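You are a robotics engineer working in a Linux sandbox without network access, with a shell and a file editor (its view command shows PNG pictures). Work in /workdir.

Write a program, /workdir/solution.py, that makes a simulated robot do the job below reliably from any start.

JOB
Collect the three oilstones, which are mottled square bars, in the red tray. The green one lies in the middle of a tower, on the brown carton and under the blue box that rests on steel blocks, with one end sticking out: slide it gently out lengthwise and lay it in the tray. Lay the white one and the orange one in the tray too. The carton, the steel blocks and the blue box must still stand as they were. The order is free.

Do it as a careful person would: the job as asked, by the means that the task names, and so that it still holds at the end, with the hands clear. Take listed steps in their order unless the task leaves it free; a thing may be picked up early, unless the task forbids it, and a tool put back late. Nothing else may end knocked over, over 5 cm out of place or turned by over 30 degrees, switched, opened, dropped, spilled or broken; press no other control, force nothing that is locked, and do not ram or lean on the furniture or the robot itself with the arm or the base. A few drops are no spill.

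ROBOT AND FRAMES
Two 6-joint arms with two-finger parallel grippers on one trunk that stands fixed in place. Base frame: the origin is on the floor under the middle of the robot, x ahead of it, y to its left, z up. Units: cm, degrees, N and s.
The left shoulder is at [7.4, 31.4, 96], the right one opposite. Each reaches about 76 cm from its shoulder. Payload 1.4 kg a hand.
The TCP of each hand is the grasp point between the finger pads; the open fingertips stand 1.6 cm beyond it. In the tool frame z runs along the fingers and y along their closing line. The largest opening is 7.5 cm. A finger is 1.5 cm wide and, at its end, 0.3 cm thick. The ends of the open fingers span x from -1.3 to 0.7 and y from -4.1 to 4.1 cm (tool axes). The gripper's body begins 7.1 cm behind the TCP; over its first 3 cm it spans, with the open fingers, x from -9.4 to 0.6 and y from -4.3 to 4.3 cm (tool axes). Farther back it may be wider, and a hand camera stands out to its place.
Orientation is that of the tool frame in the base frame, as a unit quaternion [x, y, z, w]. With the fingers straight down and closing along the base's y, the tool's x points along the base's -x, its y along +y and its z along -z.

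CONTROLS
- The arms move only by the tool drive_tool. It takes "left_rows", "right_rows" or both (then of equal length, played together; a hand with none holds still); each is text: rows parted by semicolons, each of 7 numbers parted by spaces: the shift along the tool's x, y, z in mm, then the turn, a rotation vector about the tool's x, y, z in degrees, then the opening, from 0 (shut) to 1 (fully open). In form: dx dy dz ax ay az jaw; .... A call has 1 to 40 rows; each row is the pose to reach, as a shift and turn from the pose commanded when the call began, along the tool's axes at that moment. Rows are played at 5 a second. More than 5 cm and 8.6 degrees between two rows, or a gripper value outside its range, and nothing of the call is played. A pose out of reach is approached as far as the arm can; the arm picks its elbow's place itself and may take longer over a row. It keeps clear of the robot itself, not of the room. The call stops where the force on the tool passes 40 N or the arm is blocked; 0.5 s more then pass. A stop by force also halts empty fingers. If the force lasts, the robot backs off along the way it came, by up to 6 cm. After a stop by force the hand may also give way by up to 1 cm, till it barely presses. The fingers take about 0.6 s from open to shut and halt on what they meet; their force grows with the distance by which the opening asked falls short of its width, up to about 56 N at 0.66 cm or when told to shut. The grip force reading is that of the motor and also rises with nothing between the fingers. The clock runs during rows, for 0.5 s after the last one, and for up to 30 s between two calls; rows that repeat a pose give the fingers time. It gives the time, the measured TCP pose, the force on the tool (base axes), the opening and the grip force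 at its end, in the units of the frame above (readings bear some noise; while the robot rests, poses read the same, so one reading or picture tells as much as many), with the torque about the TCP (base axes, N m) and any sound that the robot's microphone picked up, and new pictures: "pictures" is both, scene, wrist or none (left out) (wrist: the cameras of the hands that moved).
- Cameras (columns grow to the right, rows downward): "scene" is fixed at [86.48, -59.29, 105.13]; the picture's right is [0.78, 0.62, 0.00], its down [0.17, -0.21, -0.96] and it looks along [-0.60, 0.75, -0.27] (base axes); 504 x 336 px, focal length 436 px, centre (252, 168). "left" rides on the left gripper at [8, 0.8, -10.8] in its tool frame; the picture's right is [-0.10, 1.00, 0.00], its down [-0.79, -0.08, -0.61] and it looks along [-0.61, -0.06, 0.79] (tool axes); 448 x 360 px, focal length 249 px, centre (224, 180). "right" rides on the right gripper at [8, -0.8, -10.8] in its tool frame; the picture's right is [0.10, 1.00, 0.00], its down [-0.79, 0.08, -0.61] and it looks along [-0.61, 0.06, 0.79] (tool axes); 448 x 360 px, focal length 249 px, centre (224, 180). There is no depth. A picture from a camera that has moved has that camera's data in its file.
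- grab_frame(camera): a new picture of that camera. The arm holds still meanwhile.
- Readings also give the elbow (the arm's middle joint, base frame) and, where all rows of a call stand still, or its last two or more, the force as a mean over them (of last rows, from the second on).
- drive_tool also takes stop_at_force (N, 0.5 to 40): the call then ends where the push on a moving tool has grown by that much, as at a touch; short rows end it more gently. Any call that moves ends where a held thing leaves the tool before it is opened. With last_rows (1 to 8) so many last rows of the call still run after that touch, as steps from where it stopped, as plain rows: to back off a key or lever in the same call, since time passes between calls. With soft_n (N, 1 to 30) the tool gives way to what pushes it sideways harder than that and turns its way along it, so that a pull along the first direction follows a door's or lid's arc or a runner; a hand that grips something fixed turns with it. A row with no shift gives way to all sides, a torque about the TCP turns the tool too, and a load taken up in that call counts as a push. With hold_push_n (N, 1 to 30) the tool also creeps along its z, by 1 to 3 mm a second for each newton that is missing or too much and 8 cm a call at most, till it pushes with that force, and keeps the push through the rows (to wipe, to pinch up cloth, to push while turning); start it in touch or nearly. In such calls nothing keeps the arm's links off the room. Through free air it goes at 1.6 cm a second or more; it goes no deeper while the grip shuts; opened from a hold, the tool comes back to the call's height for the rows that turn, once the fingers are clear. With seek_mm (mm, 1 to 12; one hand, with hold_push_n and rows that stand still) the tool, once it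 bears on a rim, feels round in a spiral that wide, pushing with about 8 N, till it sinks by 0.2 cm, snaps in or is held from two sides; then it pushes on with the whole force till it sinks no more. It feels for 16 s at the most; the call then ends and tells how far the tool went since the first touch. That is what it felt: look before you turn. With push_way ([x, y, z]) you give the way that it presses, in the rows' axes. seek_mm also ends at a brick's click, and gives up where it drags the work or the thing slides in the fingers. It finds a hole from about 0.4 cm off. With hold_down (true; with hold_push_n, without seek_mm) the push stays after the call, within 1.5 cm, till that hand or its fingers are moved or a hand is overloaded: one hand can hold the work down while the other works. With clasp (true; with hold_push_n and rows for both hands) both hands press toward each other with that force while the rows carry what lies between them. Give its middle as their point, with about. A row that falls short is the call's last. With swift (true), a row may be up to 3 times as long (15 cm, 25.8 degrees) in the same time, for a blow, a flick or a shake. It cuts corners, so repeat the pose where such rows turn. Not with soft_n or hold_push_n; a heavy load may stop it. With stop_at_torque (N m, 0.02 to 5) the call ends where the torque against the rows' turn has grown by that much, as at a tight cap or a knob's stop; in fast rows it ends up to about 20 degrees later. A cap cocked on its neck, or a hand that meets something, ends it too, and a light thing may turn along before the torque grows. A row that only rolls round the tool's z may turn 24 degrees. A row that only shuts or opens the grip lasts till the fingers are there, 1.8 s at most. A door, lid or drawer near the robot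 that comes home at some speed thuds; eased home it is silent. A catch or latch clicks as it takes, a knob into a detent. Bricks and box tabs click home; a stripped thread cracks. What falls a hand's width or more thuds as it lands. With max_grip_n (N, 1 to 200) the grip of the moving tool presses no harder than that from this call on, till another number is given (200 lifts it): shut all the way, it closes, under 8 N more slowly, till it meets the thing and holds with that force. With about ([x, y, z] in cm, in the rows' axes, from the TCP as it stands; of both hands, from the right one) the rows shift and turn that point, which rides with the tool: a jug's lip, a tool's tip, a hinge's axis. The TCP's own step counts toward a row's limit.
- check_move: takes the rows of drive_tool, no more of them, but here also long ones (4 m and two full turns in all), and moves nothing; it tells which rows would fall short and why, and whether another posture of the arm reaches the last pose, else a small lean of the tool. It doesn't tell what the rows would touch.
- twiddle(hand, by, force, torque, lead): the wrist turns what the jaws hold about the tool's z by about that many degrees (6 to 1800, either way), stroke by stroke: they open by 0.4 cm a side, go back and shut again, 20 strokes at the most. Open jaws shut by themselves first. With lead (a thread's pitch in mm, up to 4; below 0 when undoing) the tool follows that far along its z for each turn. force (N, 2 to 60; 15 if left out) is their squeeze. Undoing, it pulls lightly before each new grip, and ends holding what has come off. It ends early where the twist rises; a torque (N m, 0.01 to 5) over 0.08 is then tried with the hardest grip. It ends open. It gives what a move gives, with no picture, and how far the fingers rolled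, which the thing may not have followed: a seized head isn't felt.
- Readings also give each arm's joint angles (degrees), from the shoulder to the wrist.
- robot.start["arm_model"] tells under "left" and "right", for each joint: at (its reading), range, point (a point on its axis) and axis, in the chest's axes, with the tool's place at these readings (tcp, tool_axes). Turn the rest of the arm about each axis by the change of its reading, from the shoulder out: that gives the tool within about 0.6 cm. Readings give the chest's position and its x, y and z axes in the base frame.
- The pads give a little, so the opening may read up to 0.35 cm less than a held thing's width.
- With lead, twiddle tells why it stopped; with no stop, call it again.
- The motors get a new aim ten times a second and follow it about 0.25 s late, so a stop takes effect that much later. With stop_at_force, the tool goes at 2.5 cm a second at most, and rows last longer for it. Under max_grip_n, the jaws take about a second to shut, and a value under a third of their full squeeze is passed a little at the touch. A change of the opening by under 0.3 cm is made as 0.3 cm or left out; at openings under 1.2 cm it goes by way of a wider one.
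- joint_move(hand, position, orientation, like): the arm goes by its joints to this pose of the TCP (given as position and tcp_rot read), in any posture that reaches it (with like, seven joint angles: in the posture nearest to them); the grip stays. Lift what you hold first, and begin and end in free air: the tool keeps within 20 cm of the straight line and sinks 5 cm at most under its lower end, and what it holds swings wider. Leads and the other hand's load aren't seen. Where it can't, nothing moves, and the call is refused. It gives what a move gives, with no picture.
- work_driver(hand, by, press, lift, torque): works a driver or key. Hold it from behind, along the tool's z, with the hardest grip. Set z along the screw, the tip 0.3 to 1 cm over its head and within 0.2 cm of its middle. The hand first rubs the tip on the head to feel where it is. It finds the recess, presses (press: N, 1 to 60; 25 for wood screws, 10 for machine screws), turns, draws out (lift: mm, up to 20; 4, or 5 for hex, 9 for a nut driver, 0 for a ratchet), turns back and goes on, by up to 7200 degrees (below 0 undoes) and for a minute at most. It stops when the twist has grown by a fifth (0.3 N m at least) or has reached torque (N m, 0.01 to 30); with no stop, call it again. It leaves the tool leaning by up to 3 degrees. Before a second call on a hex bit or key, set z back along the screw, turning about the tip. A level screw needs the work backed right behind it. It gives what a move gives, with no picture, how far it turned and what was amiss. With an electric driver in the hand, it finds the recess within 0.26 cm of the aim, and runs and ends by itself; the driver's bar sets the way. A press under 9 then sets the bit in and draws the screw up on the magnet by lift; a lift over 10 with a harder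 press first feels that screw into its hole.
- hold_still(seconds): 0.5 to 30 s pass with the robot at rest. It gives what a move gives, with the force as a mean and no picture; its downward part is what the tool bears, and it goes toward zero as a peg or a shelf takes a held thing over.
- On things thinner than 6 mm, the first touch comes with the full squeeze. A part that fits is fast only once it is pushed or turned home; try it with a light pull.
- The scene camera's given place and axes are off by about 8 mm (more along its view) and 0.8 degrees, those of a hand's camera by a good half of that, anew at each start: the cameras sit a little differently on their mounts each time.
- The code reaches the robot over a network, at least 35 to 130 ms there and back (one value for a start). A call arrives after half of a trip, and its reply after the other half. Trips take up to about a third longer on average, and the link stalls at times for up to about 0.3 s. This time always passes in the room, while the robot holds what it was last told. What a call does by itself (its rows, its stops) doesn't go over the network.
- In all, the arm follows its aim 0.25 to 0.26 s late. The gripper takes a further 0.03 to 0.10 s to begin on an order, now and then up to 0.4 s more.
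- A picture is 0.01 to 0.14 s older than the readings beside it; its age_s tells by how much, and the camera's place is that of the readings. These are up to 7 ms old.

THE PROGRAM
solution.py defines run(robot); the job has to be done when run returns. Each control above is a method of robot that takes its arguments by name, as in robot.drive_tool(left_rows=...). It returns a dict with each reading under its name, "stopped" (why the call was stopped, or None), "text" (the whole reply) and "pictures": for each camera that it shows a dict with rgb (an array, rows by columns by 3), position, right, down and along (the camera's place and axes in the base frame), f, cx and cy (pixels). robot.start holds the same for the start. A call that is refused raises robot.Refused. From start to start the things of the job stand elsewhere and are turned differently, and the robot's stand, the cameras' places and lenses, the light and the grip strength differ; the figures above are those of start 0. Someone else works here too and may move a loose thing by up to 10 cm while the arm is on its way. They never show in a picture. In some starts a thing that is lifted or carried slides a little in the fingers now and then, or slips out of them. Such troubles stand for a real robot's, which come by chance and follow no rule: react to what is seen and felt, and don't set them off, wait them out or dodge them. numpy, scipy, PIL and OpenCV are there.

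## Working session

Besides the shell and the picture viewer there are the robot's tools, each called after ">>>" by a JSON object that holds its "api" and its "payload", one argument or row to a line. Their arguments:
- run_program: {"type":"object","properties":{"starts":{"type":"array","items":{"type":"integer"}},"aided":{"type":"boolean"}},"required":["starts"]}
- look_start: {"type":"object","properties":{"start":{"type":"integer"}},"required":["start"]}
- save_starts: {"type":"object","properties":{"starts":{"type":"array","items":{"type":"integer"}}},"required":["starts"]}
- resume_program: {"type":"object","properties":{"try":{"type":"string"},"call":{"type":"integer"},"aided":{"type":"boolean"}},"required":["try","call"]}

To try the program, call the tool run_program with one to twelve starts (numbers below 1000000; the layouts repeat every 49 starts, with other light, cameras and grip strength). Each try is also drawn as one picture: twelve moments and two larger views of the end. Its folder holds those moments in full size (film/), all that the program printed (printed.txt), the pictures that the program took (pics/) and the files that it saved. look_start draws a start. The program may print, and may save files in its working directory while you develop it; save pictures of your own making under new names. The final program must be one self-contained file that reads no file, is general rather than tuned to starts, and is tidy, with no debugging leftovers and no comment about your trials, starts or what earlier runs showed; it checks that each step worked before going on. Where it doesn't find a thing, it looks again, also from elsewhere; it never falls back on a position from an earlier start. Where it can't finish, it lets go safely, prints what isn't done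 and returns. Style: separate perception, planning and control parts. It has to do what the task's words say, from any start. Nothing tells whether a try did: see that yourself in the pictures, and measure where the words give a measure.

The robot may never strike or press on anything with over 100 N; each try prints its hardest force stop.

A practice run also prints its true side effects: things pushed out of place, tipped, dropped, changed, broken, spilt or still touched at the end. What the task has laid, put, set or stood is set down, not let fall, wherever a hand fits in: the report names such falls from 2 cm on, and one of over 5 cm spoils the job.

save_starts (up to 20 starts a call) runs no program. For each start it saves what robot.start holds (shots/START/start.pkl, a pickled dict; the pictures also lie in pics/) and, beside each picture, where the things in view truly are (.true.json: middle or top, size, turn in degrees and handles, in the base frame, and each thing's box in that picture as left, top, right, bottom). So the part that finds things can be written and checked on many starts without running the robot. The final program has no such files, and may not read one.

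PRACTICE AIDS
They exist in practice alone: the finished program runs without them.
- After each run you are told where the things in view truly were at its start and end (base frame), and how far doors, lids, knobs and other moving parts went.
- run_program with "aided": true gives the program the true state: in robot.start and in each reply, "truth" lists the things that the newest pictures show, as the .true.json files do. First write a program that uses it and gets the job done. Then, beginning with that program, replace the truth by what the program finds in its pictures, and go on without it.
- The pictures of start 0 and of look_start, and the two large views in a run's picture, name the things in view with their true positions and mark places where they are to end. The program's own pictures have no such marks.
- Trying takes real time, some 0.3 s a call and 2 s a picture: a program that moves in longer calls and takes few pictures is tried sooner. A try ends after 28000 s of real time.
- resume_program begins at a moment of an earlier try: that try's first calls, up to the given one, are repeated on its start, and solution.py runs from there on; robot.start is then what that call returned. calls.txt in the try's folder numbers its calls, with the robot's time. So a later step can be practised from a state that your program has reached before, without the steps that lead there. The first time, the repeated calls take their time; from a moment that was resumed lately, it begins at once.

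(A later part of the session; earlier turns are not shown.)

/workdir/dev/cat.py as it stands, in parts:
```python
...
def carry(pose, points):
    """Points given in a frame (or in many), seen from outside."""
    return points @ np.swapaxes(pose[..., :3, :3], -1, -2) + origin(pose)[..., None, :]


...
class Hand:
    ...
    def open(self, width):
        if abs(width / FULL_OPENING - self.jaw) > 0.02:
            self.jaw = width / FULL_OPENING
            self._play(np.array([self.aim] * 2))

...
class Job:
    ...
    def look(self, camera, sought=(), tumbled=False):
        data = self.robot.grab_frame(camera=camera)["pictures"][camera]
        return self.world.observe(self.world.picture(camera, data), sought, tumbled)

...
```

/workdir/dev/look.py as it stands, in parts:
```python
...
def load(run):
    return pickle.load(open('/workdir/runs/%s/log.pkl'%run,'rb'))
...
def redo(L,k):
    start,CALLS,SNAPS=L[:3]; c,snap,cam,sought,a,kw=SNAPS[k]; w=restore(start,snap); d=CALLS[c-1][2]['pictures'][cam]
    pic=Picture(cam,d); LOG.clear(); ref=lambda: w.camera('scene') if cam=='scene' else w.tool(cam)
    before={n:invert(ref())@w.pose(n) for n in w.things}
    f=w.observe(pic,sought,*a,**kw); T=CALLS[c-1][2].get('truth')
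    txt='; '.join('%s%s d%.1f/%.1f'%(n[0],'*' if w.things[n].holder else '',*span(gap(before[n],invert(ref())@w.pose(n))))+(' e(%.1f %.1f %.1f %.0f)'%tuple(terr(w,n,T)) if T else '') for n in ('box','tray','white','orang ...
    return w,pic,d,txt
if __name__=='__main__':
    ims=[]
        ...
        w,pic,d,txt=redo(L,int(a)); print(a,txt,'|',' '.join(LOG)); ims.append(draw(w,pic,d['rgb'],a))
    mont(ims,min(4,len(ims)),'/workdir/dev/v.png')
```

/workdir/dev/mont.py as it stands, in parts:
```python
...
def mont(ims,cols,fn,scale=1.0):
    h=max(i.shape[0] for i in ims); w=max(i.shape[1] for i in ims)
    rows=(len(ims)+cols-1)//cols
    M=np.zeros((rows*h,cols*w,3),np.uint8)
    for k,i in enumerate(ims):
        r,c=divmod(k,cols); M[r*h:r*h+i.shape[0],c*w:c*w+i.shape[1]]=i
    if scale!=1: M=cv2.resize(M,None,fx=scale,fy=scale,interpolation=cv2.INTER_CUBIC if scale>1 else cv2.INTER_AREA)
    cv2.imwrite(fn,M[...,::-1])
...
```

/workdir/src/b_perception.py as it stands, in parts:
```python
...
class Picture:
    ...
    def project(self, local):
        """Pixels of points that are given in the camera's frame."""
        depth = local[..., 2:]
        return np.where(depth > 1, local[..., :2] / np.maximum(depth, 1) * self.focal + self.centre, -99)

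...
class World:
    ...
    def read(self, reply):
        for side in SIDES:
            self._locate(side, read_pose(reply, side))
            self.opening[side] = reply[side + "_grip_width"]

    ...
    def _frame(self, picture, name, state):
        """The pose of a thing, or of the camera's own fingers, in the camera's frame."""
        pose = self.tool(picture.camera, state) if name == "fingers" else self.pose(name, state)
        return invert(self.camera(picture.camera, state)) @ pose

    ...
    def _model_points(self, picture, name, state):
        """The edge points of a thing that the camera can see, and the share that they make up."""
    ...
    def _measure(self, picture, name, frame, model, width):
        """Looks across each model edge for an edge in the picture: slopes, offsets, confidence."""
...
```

```bash
cd /workdir && cat > dev/zoom.py <<'E'
# zoom.py RUN name k k.. : zoom on one thing, model points coloured by confidence, with offsets
exec(open('/workdir/dev/look.py').read().split("if __name__")[0])
ims=[]; name=sys.argv[1]
for a in sys.argv[2:]:
    if '_' in a: L=load(a); continue
    w,pic,d,txt=redo(L,int(a)); P=[]
    for n in (w.tower if name=='tower' else [name]):
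        m,_=w._model_points(pic,n,w.state)
        if not len(m[0]): continue
        F=w._frame(pic,n,None); sl,off,conf=w._measure(pic,n,F,m,1.0); P.append((pic.project(carry(F,m[0])),conf))
        print(a,n,' '.join('e%d%s n%d c%.2f o%.1f;'%(e,'' if m[3][m[2]==e][0] else 'i',(m[2]==e).sum(),conf[m[2]==e].mean(),np.median(off[m[2]==e])) for e in np.unique(m[2])))
    px=np.vstack([p for p,_ in P]); conf=np.concatenate([c for _,c in P])
    lo=np.maximum(px.min(0)-12,0).astype(int); hi=(px.max(0)+12).astype(int); crop=d['rgb'][lo[1]:hi[1],lo[0]:hi[0]]
    S=min(640/crop.shape[1],480/crop.shape[0]); im=cv2.resize(crop,None,fx=S,fy=S,interpolation=cv2.INTER_CUBIC)
    for p,c in zip(px,conf): cv2.circle(im,tuple(((p-lo+.5)*S).astype(int)),1,(0,255,255) if c>.5 else (255,255,0),-1)
    cv2.putText(im,a,(3,14),0,0.5,(255,255,0),1); ims.append(im)
mont(ims,min(3,len(ims)),'/workdir/dev/v.png')
E
export OMP_NUM_THREADS=1 OPENBLAS_NUM_THREADS=1; python3 dev/zoom.py tray 009_start2 5 7 9 19 20 3
```

```text
5 tray e1 n28 c0.69 o0.0; e3 n28 c0.59 o0.0; e6 n22 c0.66 o0.2; e7 n18 c0.56 o0.0;
7 tray e1 n21 c0.78 o-0.4; e2 n38 c0.42 o-1.5; e4 n32 c0.54 o-0.3; e7 n19 c0.88 o-0.3; e8 n3 c0.78 o0.0; e11 n3 c0.73 o-0.3;
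9 tray e1 n12 c0.95 o-0.2; e2 n31 c0.58 o-0.8; e4 n29 c0.55 o-0.5; e11 n1 c0.18 o1.4;
19 tray e0 n28 c0.41 o-0.2; e3 n11 c0.45 o-1.0; e6 n21 c0.62 o0.1; e7 n22 c0.53 o0.7; e8 n2 c0.68 o0.1; e10 n2 c0.77 o-0.1;
20 tray e0 n28 c0.25 o1.2; e3 n6 c0.66 o0.1; e7 n33 c0.57 o0.0; e10 n4 c0.80 o0.4;
3 tray e1 n27 c0.79 o0.3; e3 n28 c0.72 o0.5; e4 n21 c0.61 o-0.1; e7 n22 c0.91 o-0.1; e9 n2 c0.89 o0.1;
```

View /workdir/dev/v.png

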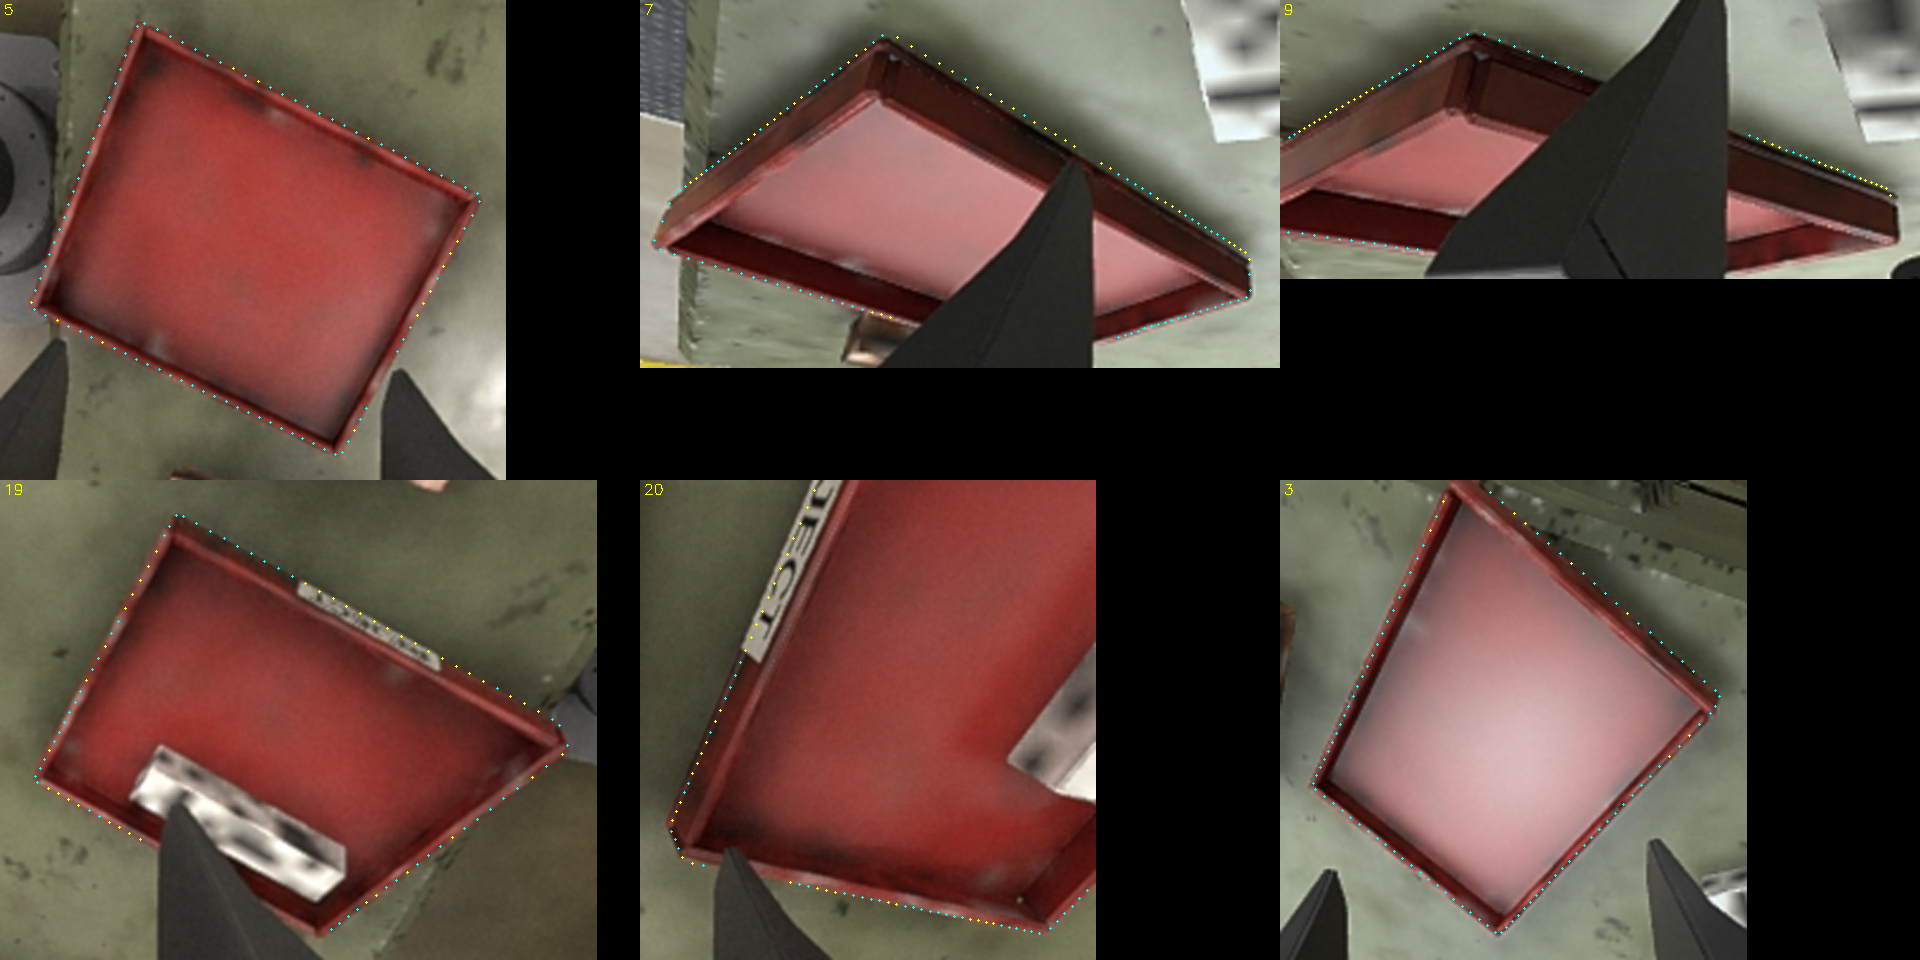

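```bash
cd /workdir && ls -la && wc -l src/*.py dev/*.py && cat mk.sh && ls runs 2>/dev/null
```

```text
total 116
drwxr-xr-x  8 agent agent  4096 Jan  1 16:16 .
drwxr-xr-x 22 root  root   4096 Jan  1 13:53 ..
drwxr-xr-x  2 agent agent  4096 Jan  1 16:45 dev
-rwxr-xr-x  1 agent agent   154 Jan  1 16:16 mk.sh
drwxr-xr-x  2 agent agent  4096 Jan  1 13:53 pics
drwxr-xr-x 17 agent agent  4096 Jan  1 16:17 runs
drwxr-xr-x 62 agent agent  4096 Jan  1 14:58 shots
-rw-r--r--  1 agent agent 75166 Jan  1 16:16 solution.py
drwxr-xr-x  2 agent agent  4096 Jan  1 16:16 src
drwxr-xr-x  3 agent agent  4096 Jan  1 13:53 start0
   159 src/a_geometry.py
   620 src/b_perception.py
   368 src/c_planning.py
    81 src/d_control.py
   235 src/e_job.py
    34 dev/camchk.py
  1463 dev/cat.py
    25 dev/colstat.py
    20 dev/e1.py
    12 dev/e2.py
    56 dev/e3.py
    19 dev/e4.py
    30 dev/errmodel.py
    27 dev/feas.py
    53 dev/fingerfit.py
   103 dev/fit0.py
    27 dev/kin0.py
    75 dev/lib0.py
    22 dev/look.py
    23 dev/mkcal.py
    18 dev/mont.py
    28 dev/pt.py
    68 dev/rec.py
    10 dev/summ.py
    17 dev/t_dbg.py
    45 dev/t_feat.py
    31 dev/t_map.py
    32 dev/t_plan.py
    10 dev/t_scene.py
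    18 dev/t_seq.py
    17 dev/truth.py
    19 dev/v2.py
    10 dev/v3.py
    17 dev/zoom.py
  3792 total
#!/bin/sh
cd /workdir; if [ "$1" = final ]; then cat src/*.py > solution.py; else cat src/*.py dev/rec.py > solution.py; fi; python3 -c "import solution"
004_start8
005_start8
006_start13
006_start19
006_start2
006_start31
007_start19
007_start2
007_start31
007_start8
008_start19
008_start2
008_start31
009_start19
009_start2
```

```bash
cd /workdir && cat src/a_geometry.py src/b_perception.py
```

```text
"""Collects three oilstones in a tray; the green one is slid out of its tower.

Perception fits box models to the edges in the pictures and calibrates the arms
on the way. Planning picks grasps, places and paths that are in reach and clear.
Control moves the hands and checks each step. Lengths are in cm and angles in
degrees; a pose is a 4 x 4 matrix, in the base frame unless said otherwise.
"""
import itertools
from collections import namedtuple
from contextlib import contextmanager

import cv2
import numpy as np
from scipy.spatial.transform import Rotation

# ==============================================================================
# Geometry
# ==============================================================================

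X, Y, UP = np.eye(3)
SIDES = ("left", "right")
CORNERS = np.array(list(itertools.product((-1.0, 1.0), repeat=3)))


def unit(vector):
    return vector / (np.linalg.norm(vector, axis=-1, keepdims=True) + 1e-12)


def grid(*axes):
    """Every combination of the given values, one in each row."""
    return np.stack(np.meshgrid(*axes, indexing="ij"), -1).reshape(-1, len(axes)).astype(float)


def make_pose(shift=(0, 0, 0), turn=(0, 0, 0)):
    """The pose (or poses) with a shift and a rotation vector."""
    shift, turn = np.broadcast_arrays(np.asarray(shift, float), np.radians(turn))
    angle = np.linalg.norm(turn, axis=-1)[..., None, None]
    cross = np.cross(np.eye(3), unit(turn)[..., None, :])
    pose = np.zeros(shift.shape[:-1] + (4, 4))
    pose[..., :3, :3] = np.eye(3) + np.sin(angle) * cross + (1 - np.cos(angle)) * cross @ cross
    pose[..., :3, 3] = shift
    pose[..., 3, 3] = 1
    return pose


def spin(axis, angle):
    return make_pose(turn=np.multiply.outer(angle, axis))


def axes_pose(position, *axes):
    pose = make_pose(position)
    pose[:3, :3] = Rotation.from_matrix(np.column_stack(axes)).as_matrix()
    return pose


def origin(pose):
    return pose[..., :3, 3]


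def heading(pose):
    return np.degrees(np.arctan2(pose[..., 1, 0], pose[..., 0, 0]))


def invert(pose):
    return np.linalg.inv(pose)


def carry(pose, points):
    """Points given in a frame (or in many), seen from outside."""
    return points @ np.swapaxes(pose[..., :3, :3], -1, -2) + origin(pose)[..., None, :]


def nudge(pose, shift=(0, 0, 0), turn=(0, 0, 0)):
    """The pose shifted, and turned about its own origin, in the outer axes."""
    moved = make_pose(shift, turn) @ pose
    moved[..., :3, 3] = origin(pose) + shift
    return moved


def gap(start, end):
    """The shift and turn that nudge one pose into another, as six numbers."""
    turn = Rotation.from_matrix(end[..., :3, :3] @ np.swapaxes(start[..., :3, :3], -1, -2))
    return np.concatenate([origin(end) - origin(start), turn.as_rotvec(degrees=True)], -1)


def span(change):
    """How far and by what angle such six numbers move a pose."""
    return np.linalg.norm(change[..., :3], axis=-1), np.linalg.norm(change[..., 3:], axis=-1)


def box_distance(local, half):
    """Signed distance from a box of points that are given in its frame."""
    over = np.abs(local) - half
    return np.linalg.norm(np.maximum(over, 0), axis=-1) + np.minimum(over.max(-1), 0)


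def box_hides(eye, points, half):
    """Whether a box lies between the eye and the points, all in its frame."""
    rays = points - eye
    rays = np.where(np.abs(rays) < 1e-9, 1e-9, rays)
    first, second = (-half - eye) / rays, (half - eye) / rays
    enter, leave = np.minimum(first, second).max(-1), np.maximum(first, second).min(-1)
    return (enter < leave) & (enter < 1) & (leave > 0)


class Arm:
    """Kinematics of one arm in closed form, for one pose or many."""

    SHOULDER, UPPER, FORE, LINK, HAND, TCP_OFFSET = 2.0, 26.4, 25.22, 7.4, 16.63, 4.4
    FORE_BEND = 13.76

    def __init__(self, side, start):
        model = start["arm_model"][side]
        self.limits = np.array(model["range"], float)[[0, 1, 3, 4, 5, 6]]
        self.base = np.array(start["chest position"]) + np.array(model["point"][0]) * [1, 1, 0]
        self.sense = model["axis"][0][2]

    def chain(self, joints):
        """The tool's pose, the elbow's place and the pose of the wrist link."""
        first, shoulder, elbow, pitch, swing, roll = np.moveaxis(joints, -1, 0)
        upper = (make_pose(self.base) @ spin(UP, self.sense * first)
                 @ make_pose(self.SHOULDER * X) @ spin(Y, shoulder - 90))
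        fore = upper @ make_pose(self.UPPER * X) @ spin(Y, elbow - self.FORE_BEND)
        link = fore @ make_pose(self.FORE * X) @ spin(Y, pitch + self.FORE_BEND)
        tool = (link @ make_pose(self.LINK * X) @ spin(UP, self.sense * (90 - swing))
                @ spin(X, self.sense * roll) @ make_pose([self.HAND, 0, -self.TCP_OFFSET], 90 * Y))
        return tool, origin(fore), link

    def forward(self, joints):
        return self.chain(joints)[0]

    def inverse(self, tool):
        """The joint angles for a pose, and the reach that is left over."""
        across, along = tool[..., :3, 0], tool[..., :3, 2]
        wrist = origin(tool) - self.HAND * along - self.TCP_OFFSET * across - self.base
        bearing = np.arctan2(wrist[..., 1], wrist[..., 0])
        cos, sin = np.cos(bearing), np.sin(bearing)
        pitch = np.arctan2(-along[..., 2], along[..., 0] * cos + along[..., 1] * sin)
        swing = np.arcsin(np.clip(along[..., 1] * cos - along[..., 0] * sin, -1, 1))
        out = np.hypot(wrist[..., 0], wrist[..., 1]) - self.SHOULDER - self.LINK * np.cos(pitch)
        rise = wrist[..., 2] + self.LINK * np.sin(pitch)
        span = np.clip(np.hypot(out, rise), 2, self.UPPER + self.FORE - 1e-6)
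        excess = self.UPPER ** 2 - self.FORE ** 2
        upper = np.arctan2(rise, out) + np.arccos((span ** 2 + excess) / (2 * self.UPPER * span))
        fore = np.arctan2(rise, out) - np.arccos((span ** 2 - excess) / (2 * self.FORE * span))
        level = np.stack([-np.sin(pitch) * cos, -np.sin(pitch) * sin, -np.cos(pitch)], -1)
        roll = np.arctan2((across * np.cross(along, level)).sum(-1), (across * level).sum(-1))
        joints = np.degrees(np.stack([self.sense * bearing, -upper, upper - fore, pitch + fore,
                                      -self.sense * swing, self.sense * roll], -1))
        joints += [0, 90, self.FORE_BEND, -self.FORE_BEND, 90, 0]
        return joints, self.UPPER + self.FORE - np.hypot(out, rise)

    def slack(self, tool, errors):
        """How far a pose lies inside the reach and the joint ranges (cm; 4 degrees count as 1)."""
        joints, reach = self.inverse(tool)
        low, high = self.limits.T + errors
        return np.minimum(reach, np.minimum(joints - low, high - joints).min(-1) / 4)


# ==============================================================================
# Perception
# ==============================================================================

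BENCH_Z = 71.0
WORKSPACE = np.array([[27.0, -52.0], [88.0, 56.0]])
SEARCH_RADIUS = 13.0
TRAY_WALL, TRAY_FLOOR = 0.8, 0.5
SIZES = {"stone": (12, 2.5, 2.5), "tray": (20, 16, 2.4), "carton": (16, 14, 10),
         "box": (16, 11, 6), "steel": (6, 5, 4)}
STONE_LENGTH, STONE_WIDTH = SIZES["stone"][:2]
STONES = ("white", "orange", "green")
FULL_OPENING = 7.5

# How the tower is built: name, kind, place above the carton's foot, and turn. Its x axis
# runs along the green stone, from the free end inward. Each part is then fitted by itself.
TOWER = (("carton", "carton", (0, 0, 5), 5), ("box", "box", (2, 4.5, 17), 0),
         ("near steel", "steel", (2, 4.5, 12), 0), ("far steel", "steel", (2, -4.5, 12), 0),
         ("green", "stone", (-4.1, -0.5, 11.25), 0))
TOWER_HEADING, TOWER_HEIGHT = 90.0, 20.0

# Outline of a finger as its camera sees it, in tool axes; y counts from the pad outward.
FINGER_OUTLINE = np.array([[-4.43, 0.11, -2.7], [-0.77, -0.06, 1.55], [0.51, -0.02, 1.74],
                           [0.63, 0.18, 1.46], [0.63, 0.65, -1.13], [0.65, 2.13, -4.72]])
MOUNTS = {side: axes_pose([8, 0.8 * sign, -10.8], [-0.0975 * sign, 0.9952, 0],
                          [-0.787, -0.077 * sign, -0.612], [-0.6092, -0.0597 * sign, 0.7908])
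          for side, sign in zip(SIDES, (1, -1))}

# Spreads (three shifts and three turns, or six joints) of what is not known exactly.
JOINT_SPREAD = (0.7, 1.0, 1.4, 2.2, 2.2, 2.2)
MOUNT_SPREAD = (0.5, 0.35, 0.6, 0.6, 0.6, 0.6)
WOBBLE_SPREAD = np.array([0.15, 0.15, 0.15, 0.35, 0.35, 0.35])
SCENE_SPREAD = (0.8, 0.8, 0.8, 0.7, 0.7, 0.7)
MOVED_SPREAD = np.array([6.0, 6.0, 0.0, 0.0, 0.0, 25.0])
TUMBLED_SPREAD = np.array([6.0, 6.0, 1.0, 8.0, 8.0, 40.0])
LAID_SPREAD = (0.4, 0.4, 0.12, 0.3, 0.3, 3.0)
GRIPPED_SPREAD = (0.3, 0.03, 0.3, 0.3, 1.5, 0.3)
SLIPPED_SPREAD = np.array([0.8, 0.05, 0.8, 1.0, 12.0, 1.0])


def soft_step(value):
    return 0.5 + 0.5 * np.tanh(value)


def blur(image, width):
    return cv2.GaussianBlur(image, (0, 0), width)


def sample(image, pixels, outside=0.0):
    flat = pixels.reshape(-1, pixels.shape[-2], 2).astype(np.float32)
    values = [cv2.remap(image, flat[k:k + 30000], None, cv2.INTER_LINEAR, borderValue=outside)
              for k in range(0, len(flat), 30000)]
    return np.concatenate(values).reshape(pixels.shape[:-1] + image.shape[2:])


class Picture:
    """One picture with its lens, and maps of how much each pixel looks like each kind of thing."""

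    def __init__(self, camera, data):
        self.camera = camera
        self.focal = data["f"]
        self.centre = np.array([data["cx"], data["cy"]]) - 0.5
        self.colour = np.log(blur(data["rgb"].astype(np.float32), 0.7) + 8)
        self.light = np.log(data["rgb"].mean(2, dtype=np.float32) + 80)
        self.red = self.colour[..., 0] - self.colour[..., 1]
        self.yellow = self.colour[..., 1] - self.colour[..., 2]
        self.maps = {
            "tray": soft_step((self.red - 0.7 * np.maximum(self.yellow, 0) - 0.16) / 0.12),
            "box": soft_step((-self.red - self.yellow - 0.25) / 0.15),
            "carton": soft_step((np.minimum(self.red, self.yellow - 0.06) - 0.16) / 0.08)}
        self.deep_red = soft_step((self.red - np.maximum(self.yellow, 0) - 0.35) / 0.1)
        self.clear = np.zeros_like(self.light)
        self.clear[2:-2, 2:-2] = 1

    def project(self, local):
        """Pixels of points that are given in the camera's frame."""
        depth = local[..., 2:]
        return np.where(depth > 1, local[..., :2] / np.maximum(depth, 1) * self.focal + self.centre, -99)

    def cover(self, mask, local, margin):
        """Strikes the convex shape of some points out of a mask."""
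        local = np.c_[local[:, :2], np.maximum(local[:, 2], 1.01)]
        hull = cv2.convexHull(np.round(self.project(local)).astype(np.int32))
        cv2.fillConvexPoly(mask, hull, 0)
        cv2.polylines(mask, [hull], True, 0, 2 * margin + 1)

    def bench_depth(self, camera):
        """For each pixel, how far away a stone on the bench would be."""
        rows, columns = np.indices(self.light.shape)
        rays = np.dstack([(np.dstack([columns, rows]) - self.centre) / self.focal, np.ones_like(rows)])
        return (origin(camera)[2] - BENCH_Z - 1.5) / np.maximum(-rays @ camera[2, :3], 0.01)

    def mottle(self, depth, pale):
        """How much each pixel looks like a stone at this depth: blotchy and, if so asked, pale."""
        scales = 3 * 1.5 ** np.arange(6)
        wanted = np.clip(self.focal / np.maximum(depth, 1), scales[0], scales[-1])
        paleness = 2.2 * (self.light - 5.4) - 4.5 * (self.yellow - self.red) - 3.5 * self.maps["tray"]
        level = np.zeros_like(self.light)
        for scale in scales:
            share = np.maximum(0, 1 - np.abs(np.log(wanted / scale)) / np.log(1.5))
            if np.any(share):
                down, right = np.gradient(blur(self.light, 0.25 * scale) * scale)
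                a, b, c = (blur(part, 0.4 * scale) for part in (right * right, right * down, down * down))
                weakest = np.maximum((a + c) / 2 - np.hypot((a - c) / 2, b), 1e-6)
                level += share * (1.2 * np.log(weakest / 0.065 ** 2) + pale * blur(paleness, 0.35 * scale))
        return soft_step(level)


class Thing:
    """A box in the room. Its pose is in the tool's frame while a hand holds it."""

    def __init__(self, name, kind):
        self.name, self.kind = name, kind
        self.half = np.array(SIZES[kind]) / 2
        self.anchor = np.eye(4)
        self.holder = None
        self.known = False

    def edge_points(self, eye, focal):
        """Points on the edges that face the eye: places, directions, edge numbers, on the outline."""
        step = np.clip(box_distance(eye, self.half) * 5 / focal, 0.2, 1.5)
        facing = np.where(np.abs(eye) > self.half, np.sign(eye), 0)
        rows = []
        for number, (axis, a, b) in enumerate(itertools.product(range(3), (-1, 1), (-1, 1))):
            i, j = (axis + 1) % 3, (axis + 2) % 3
            faces = int(facing[i] == a) + int(facing[j] == b)
            if faces == 1 or (faces == 2 and self.kind not in ("tray", "steel")):
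                reach = self.half[axis] - 0.3
                row = np.zeros((max(2, int(2 * reach / step)), 8))
                row[:, axis] = np.linspace(-reach, reach, len(row))
                row[:, [i, j, 3 + axis, 6, 7]] = a * self.half[i], b * self.half[j], 1, number, faces
                rows.append(row)
        rows = np.vstack(rows) if rows else np.zeros((0, 8))
        return rows[:, :3], rows[:, 3:6], rows[:, 6].astype(int), rows[:, 7] == 1

    def probes(self):
        """Points that must look like the thing, and points round it that must not."""
        def ring(margin, heights, count):
            x, y = self.half[:2] + margin
            long = grid(np.linspace(-x, x, count), (-y, y), heights)
            short = grid((-x, x), np.linspace(-y, y, max(3, round(count * y / x)))[1:-1], heights)
            return np.vstack([long, short])

        top = self.half[2]
        if self.kind == "stone":
            return ring(-0.6, (0.5 - top, top - 0.5), 8), ring(0.9, (-top, top + 0.3), 7)
        return ring(-0.5, (0.6 - top, top - 0.4), 7), ring(1.3, (-top, top + 0.5), 7)


class Fit:
    """What aligning some things with one picture gave: a new belief and how well it is borne out."""

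    def __init__(self, prior, cov, weight, pull, match, seen):
        self.cov = posterior(cov, weight)
        change = self.cov @ pull
        self.state = prior + change
        self.surprise = change @ (pull - weight @ change)
        self.match, self.seen = match, seen
        self.contrast, self.moved = 0.0, False

    def merit(self):
        return ((self.match - 0.35 + self.contrast) * np.sqrt(self.seen)
                - self.surprise / 200 - 0.12 * self.moved)


class World:
    """A Kalman filter over the places of the things and the errors of arms and cameras."""

    def __init__(self, start):
        self.arms = {side: Arm(side, start) for side in SIDES}
        self.scene_pose = camera_pose(start["pictures"]["scene"])
        self.told_mounts = {side: invert(read_pose(start, side)) @ camera_pose(start["pictures"][side])
< truncated lines 332-521 >
... ~box_hides(origin(back), carry(back, local), other.half - 0.05)
        return tuple(part[keep] for part in (points, ways, edges, outline, points)), keep.mean()

    def _measure(self, picture, name, frame, model, width):
        """Looks across each model edge for an edge in the picture: slopes, offsets, confidence."""
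        points, ways, _, outline, outward = model
        local, rotation = carry(frame, points), frame[:3, :3]
        pixels = picture.project(local)
        normals = unit(picture.project(local + 1e-3 * ways @ rotation.T) - pixels)[:, ::-1] * [1, -1]
        away = picture.project(local + 1e-3 * outward @ rotation.T) - pixels
        normals *= np.where((normals * away).sum(1) < 0, -1, 1)[:, None]
        across = np.arange(-3 * width - 3, 3 * width + 3.1, 0.5)
        line = pixels[:, None] + across[:, None] * normals[:, None]
        colour = sample(picture.colour, line, outside=(4.5, 4.5, 4.5))
        change = colour[:, 5:-3] - colour[:, 3:-5]
        kind = self.things[name].kind if name in self.things else name
        strength = np.linalg.norm(change, axis=2)
        if kind == "stone":
            around = 0.5 * (colour[:, 8:] - colour[:, 6:-2] + colour[:, 2:-6] - colour[:, :-8])
            strength = np.minimum(strength, 1.5 * np.linalg.norm(change - around, axis=2))
            strength *= 1 - sample(picture.deep_red, line[:, :-8])
        strength = strength ** 2 / (strength ** 2 + (0.1 if kind == "stone" else 0.15) ** 2)
        if kind in picture.maps:
            alike = sample(picture.maps[kind], line)
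            fall = np.clip(1.5 * (alike[:, :-8] - alike[:, 8:]), 0, 1)
            within = np.minimum(alike[:, :-8], alike[:, 8:]) * (width < 2)
            strength *= np.where(outline[:, None], fall, within)
        elif kind in ("fingers", "steel"):
            strength *= change.sum(2) > 0
        if kind != "fingers":
            strength *= sample(picture.clear, line[:, 4:-4]) > 0.99
        across, sharp = across[4:-4], np.linalg.norm(change, axis=2)
        nearness = np.exp(-0.5 * (across / width) ** 2)
        votes = strength * sharp / (sharp.max(1, keepdims=True) + 1e-6) * strength * nearness
        offsets = (votes * across).sum(1) / (votes.sum(1) + 1e-9)
        confidence = (strength * nearness).max(1)
        gradient = np.c_[normals, -(normals * local[:, :2]).sum(1) / local[:, 2]]
        gradient *= picture.focal / np.maximum(local[:, 2:], 1)
        slopes = np.c_[gradient, np.cross(local - origin(frame), gradient)]
        return slopes, offsets, confidence

    def _align(self, picture, names, state, prior, cov, widths):
        """Pulls the models of some things onto the picture's edges, from coarse to fine."""
        frame_slopes = {name: self._frame_slopes(picture, name, state) for name in names}
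        for step, width in enumerate(widths):
            if step % 3 == 0:
                models = {name: self._model_points(picture, name, state) for name in names}
            weight, pull = np.zeros_like(cov), np.zeros_like(state)
            hits = total = 0.0
            for name, (model, _) in models.items():
                if not len(model[0]):
                    continue
                frame = self._frame(picture, name, state)
                slopes, offsets, confidence = self._measure(picture, name, frame, model, width)
                trust = confidence ** 2 / (1 + (offsets / width) ** 2) / width ** 2
                table = np.c_[slopes, offsets]
                by_edge = (model[2] == np.unique(model[2])[:, None]) * 1.0
                sums = by_edge @ (table * trust[:, None])
                bias = 0.3 + 0.03 * picture.focal / np.linalg.norm(origin(frame))
                normal = (table.T @ (table * trust[:, None])
                          - sums.T @ (sums / (by_edge @ trust + bias ** -2)[:, None]))
                weight += frame_slopes[name].T @ normal[:6, :6] @ frame_slopes[name]
                pull += frame_slopes[name].T @ normal[:6, 6]
                share = model[3] / np.sqrt(by_edge.sum(1) @ by_edge)
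                hits, total = hits + share @ confidence, total + share.sum()
            pull += weight @ (state - prior)
            state = prior + posterior(cov, weight) @ pull
        seen = max(share for _, share in models.values())
        return Fit(prior, cov, weight, pull, hits / max(total, 1e-9), seen)

    def _contrast(self, picture, name, frames, likeness, clear):
        """For each trial frame: how much more the thing's inside looks like it than its surround."""
        thing = self.things[name]
        inside, around = thing.probes()
        pixels = picture.project(carry(frames, np.vstack([inside, around])))
        weights, values = sample(clear, pixels), sample(likeness, pixels)
        count = len(inside)
        weights[:, count:] *= ~box_hides(origin(invert(frames))[:, None], around, thing.half + 0.4)
        means = [((weights * values)[:, part].sum(1) + 0.4 * doubt) / (weights[:, part].sum(1) + doubt)
                 for part, doubt in ((slice(count), 0.15 * count), (slice(count, None), 2.0))]
        return np.where(weights[:, :count].mean(1) > 0.3, means[0] - means[1], 0)

    def _scorer(self, picture, names):
        """A function that tells, for trial states, how well some things stand out where they would be."""
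        first, clear = self.things[names[0]], picture.clear.copy()
        if first.kind == "stone":
            for other in self.things.values():
                if other.known and other is not first and other.kind != "tray" and not first.holder:
                    corners = carry(self._frame(picture, other.name, None), CORNERS * other.half)
                    if corners[:, 2].max() > 1:
                        picture.cover(clear, corners, 1)
            depth = 12.0 if first.holder else picture.bench_depth(self.camera(picture.camera))
            maps = {first.name: picture.mottle(depth, first.name != "green")}
        else:
            maps = {name: picture.maps[name] for name in names if name in picture.maps}
        return lambda states: np.mean([self._contrast(picture, name, self._frame(picture, name, states),
                                                      likeness, clear) for name, likeness in maps.items()], 0)

    def _moves(self, thing, tumbled):
        """How a thing may have moved: coarse trials, the size of their steps, and the spread."""
        if thing.holder:
            shifts = np.arange(-2, 2.1, 0.5)
            return (grid(shifts, (0,), shifts, (0,), np.arange(-48, 49, 6), (0,)),
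                    np.array([0.25, 0, 0.25, 0, 3, 0]), SLIPPED_SPREAD)
        step = 1.3 if thing.kind == "stone" else 2.0
        low, high = WORKSPACE - self.place_of(thing.name)[:2]
        if thing.known:
            low, high = np.maximum(low, -SEARCH_RADIUS), np.minimum(high, SEARCH_RADIUS)
        turns = np.arange(-30, 31, 15) if thing.known and not tumbled else np.arange(-90, 90, 15)
        spread = TUMBLED_SPREAD if tumbled and thing.kind == "stone" else MOVED_SPREAD
        if thing.name in self.tower:
            turns, spread = (0,), np.zeros(6)
        moves = grid(np.arange(low[0], high[0], step), np.arange(low[1], high[1], step), (0,), (0,), (0,), turns)
        return moves, np.array([step / 2, step / 2, 0, 0, 0, 7 * (len(turns) > 1)]), spread

    def _guesses(self, names, score, tumbled):
        """Where some things may be if they have moved: states to start from, and their covariance."""
        thing = self.things[names[0]]
        moves, steps, spread = self._moves(thing, tumbled)
        into_state = sum(np.eye(len(self.state))[self.slots[name]] for name in names)
        rough, guesses = score(self.state + moves @ into_state), []
        while rough.max() > 0.1 and len(guesses) < (4 if thing.kind == "stone" else 2):
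            best = moves[rough.argmax()]
            apart = np.abs(moves - best)
            apart[:, 5] = np.minimum(apart[:, 5], 180 - apart[:, 5])
            rough[(apart <= 4.1 * steps).all(1)] = 0
            for scale in (1, 0.6, 0.35):
                near = best + self.random.normal(size=(120, 6)) * steps * scale
                best = near[np.argsort(score(self.state + near @ into_state))[-8:]].mean(0)
            guesses.append(self.state + best @ into_state)
        return guesses, self.cov + np.diag(spread ** 2 @ into_state)

    def _overlaps(self, name, state):
        """Whether a stone would lie inside another thing."""
        axis = carry(self.pose(name, state), np.outer(np.linspace(-5, 5, 9), X))
        return any(box_distance(carry(invert(self.pose(other.name, state)), axis), other.half).min() < 0.2
                   for other in self.things.values()
                   if other.known and other.name != name and other.kind != "tray")

    def _find(self, picture, names, sought, tumbled):
        """The best fit for some things that move as one, or None; sought ones may have moved."""
        thing, score = self.things[names[0]], self._scorer(picture, names)
        distance = np.linalg.norm(origin(self._frame(picture, thing.name, None)))
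        coarse = np.clip((0.35 if thing.kind == "stone" else 0.5) * picture.focal / distance, 1.5, 5)
        widths = [*np.geomspace(coarse, 1, 7), 1, 1]
        fits = []
        if thing.known:
            states = self.random.multivariate_normal(self.state, self.cov, 400, method="eigh")
            for state in (self.state, states[np.argsort(score(states))[-10:]].mean(0)):
                fits.append(self._align(picture, names, state, self.state, self.cov, widths))
        if sought and not (thing.known and thing.name in self.tower):
            guesses, cov = self._guesses(names, score, tumbled)
            for state in [self.state] * thing.known + guesses:
                fits.append(self._align(picture, names, state, self.state if thing.known else state, cov, widths))
                fits[-1].moved = True
        for fit in fits:
            fit.contrast = score(fit.state[None])[0]
        fits = [fit for fit in fits if convincing(fit, thing)
                and not (fit.moved and thing.kind == "stone" and self._overlaps(thing.name, fit.state))]
        return max(fits, key=Fit.merit, default=None)

    def _fit_fingers(self, picture):
        """Calibrates where a hand camera sits, from the outline of the open fingers."""
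        slot = self.slots[picture.camera, "mount"]
        known = self.mount_known[picture.camera]
        fits = []
        for shift in [np.zeros(3)] if known else 0.5 * np.vstack([np.zeros(3), CORNERS]):
            state = self.state.copy()
            state[slot][:3] += shift
            widths = (1.5, 1, 1) if known else (8, 6, 4, 3, 2, 1.5, 1, 1)
            fits.append(self._align(picture, ["fingers"], state, self.state, self.cov, widths))
        best = max(fits, key=lambda fit: fit.match)
        if best.match > 0.6:
            self.state, self.cov = best.state, best.cov
            self.mount_known[picture.camera] = True

    def _cover_hands(self, picture):
        """Marks what the grippers hide."""
        for side in SIDES:
            frame = invert(self.camera(picture.camera)) @ self.tool(side)
            margin = 3 if self.mount_known[side] or side != picture.camera else 12
            for shape in gripper_shapes(self.opening[side]):
                local = carry(frame, shape)
                if side == picture.camera or local[:, 2].min() > 1:
                    picture.cover(picture.clear, local, margin)

    def in_view(self, picture, name):
        """The share of a known thing's edges that a picture should show."""
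        return self._model_points(picture, name, self.state)[1]

    def observe(self, picture, sought=(), tumbled=False):
        """Updates the belief from a picture; gives the names of the things that it confirms.

        Known things are looked for round their places, unknown sought ones everywhere."""
        if picture.camera != "scene" and self.opening[picture.camera] > 4:
            self._fit_fingers(picture)
        self._cover_hands(picture)
        found = []
        for names in (self.tower, ["tray"], *([name] for name in STONES if name not in self.tower)):
            thing = self.things[names[0]]
            wanted = any(name in sought for name in names)
            if thing.holder not in (None, picture.camera):
                continue
            if not wanted and not (thing.known and max(self.in_view(picture, n) for n in names) > 0.2):
                continue
            fit = self._find(picture, names, wanted, tumbled)
            if fit is None:
                continue
            self.state, self.cov = fit.state, fit.cov
            for name in names:
                if not self.things[name].known and name in ("carton", "tray", "white", "orange"):
                    self.footholds += [p[:2] for p in carry(self.pose(name), CORNERS * self.things[name].half * 0.5)]
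                self.things[name].known = True
            found += names
        return found


def convincing(fit, thing):
    """Whether a fit may be believed; a new place takes more proof than the known one."""
    if not fit.moved:
        return fit.seen > 0.2 and fit.match > (0.45 if thing.kind != "carton" else 0.3) and fit.surprise < 40
    if thing.kind == "stone":
        return fit.seen > (0.25 if thing.holder else 0.4) and fit.match > 0.5 and fit.contrast > 0.35
    return fit.seen > 0.3 and fit.match > (0.45 if thing.kind != "carton" else 0.3) and fit.contrast > 0.2


def posterior(cov, weight):
    result = np.linalg.solve(np.eye(len(cov)) + cov @ weight, cov)
    return (result + result.T) / 2


def read_pose(reply, side):
    turn = Rotation.from_quat(reply[side + "_tcp_rot"]).as_rotvec(degrees=True)
    return make_pose(reply[side + "_position"], turn)


def camera_pose(data):
    return axes_pose(data["position"], data["right"], data["down"], data["along"])


def finger_points(opening):
    """Points on both fingers' outlines: places, directions, edge numbers, outward directions."""
    parts = []
    for sign in (1, -1):
        corners = (FINGER_OUTLINE + opening / 2 * Y) * [1, sign, 1]
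        middle = np.array([0.3, sign * (opening / 2 + 0.2), -1.5])
        for a, b, count in zip(corners, corners[1:], (14, 4, 1, 10, 14)):
            points = a + (b - a) * (np.arange(count)[:, None] + 0.5) / count
            parts.append((points, np.tile(b - a, (count, 1)), np.full(count, len(parts)), points - middle))
    return [np.concatenate(part) for part in zip(*parts)]


def gripper_shapes(opening):
    """Convex shapes, in tool axes, that together cover a gripper."""
    finger = np.vstack([FINGER_OUTLINE, [[0.65, 2.2, -6.2], [0.65, 0, -6.2], [-9, 0, -6], [-9, 2.2, -6]]])
    body = grid((-9.4, 0.8), (-2.2 - max(opening / 2, 2), 2.2 + max(opening / 2, 2)), (-5.7, -9.5))
    return [(finger + opening / 2 * Y) * [1, sign, 1] for sign in (1, -1)] + [body]
```

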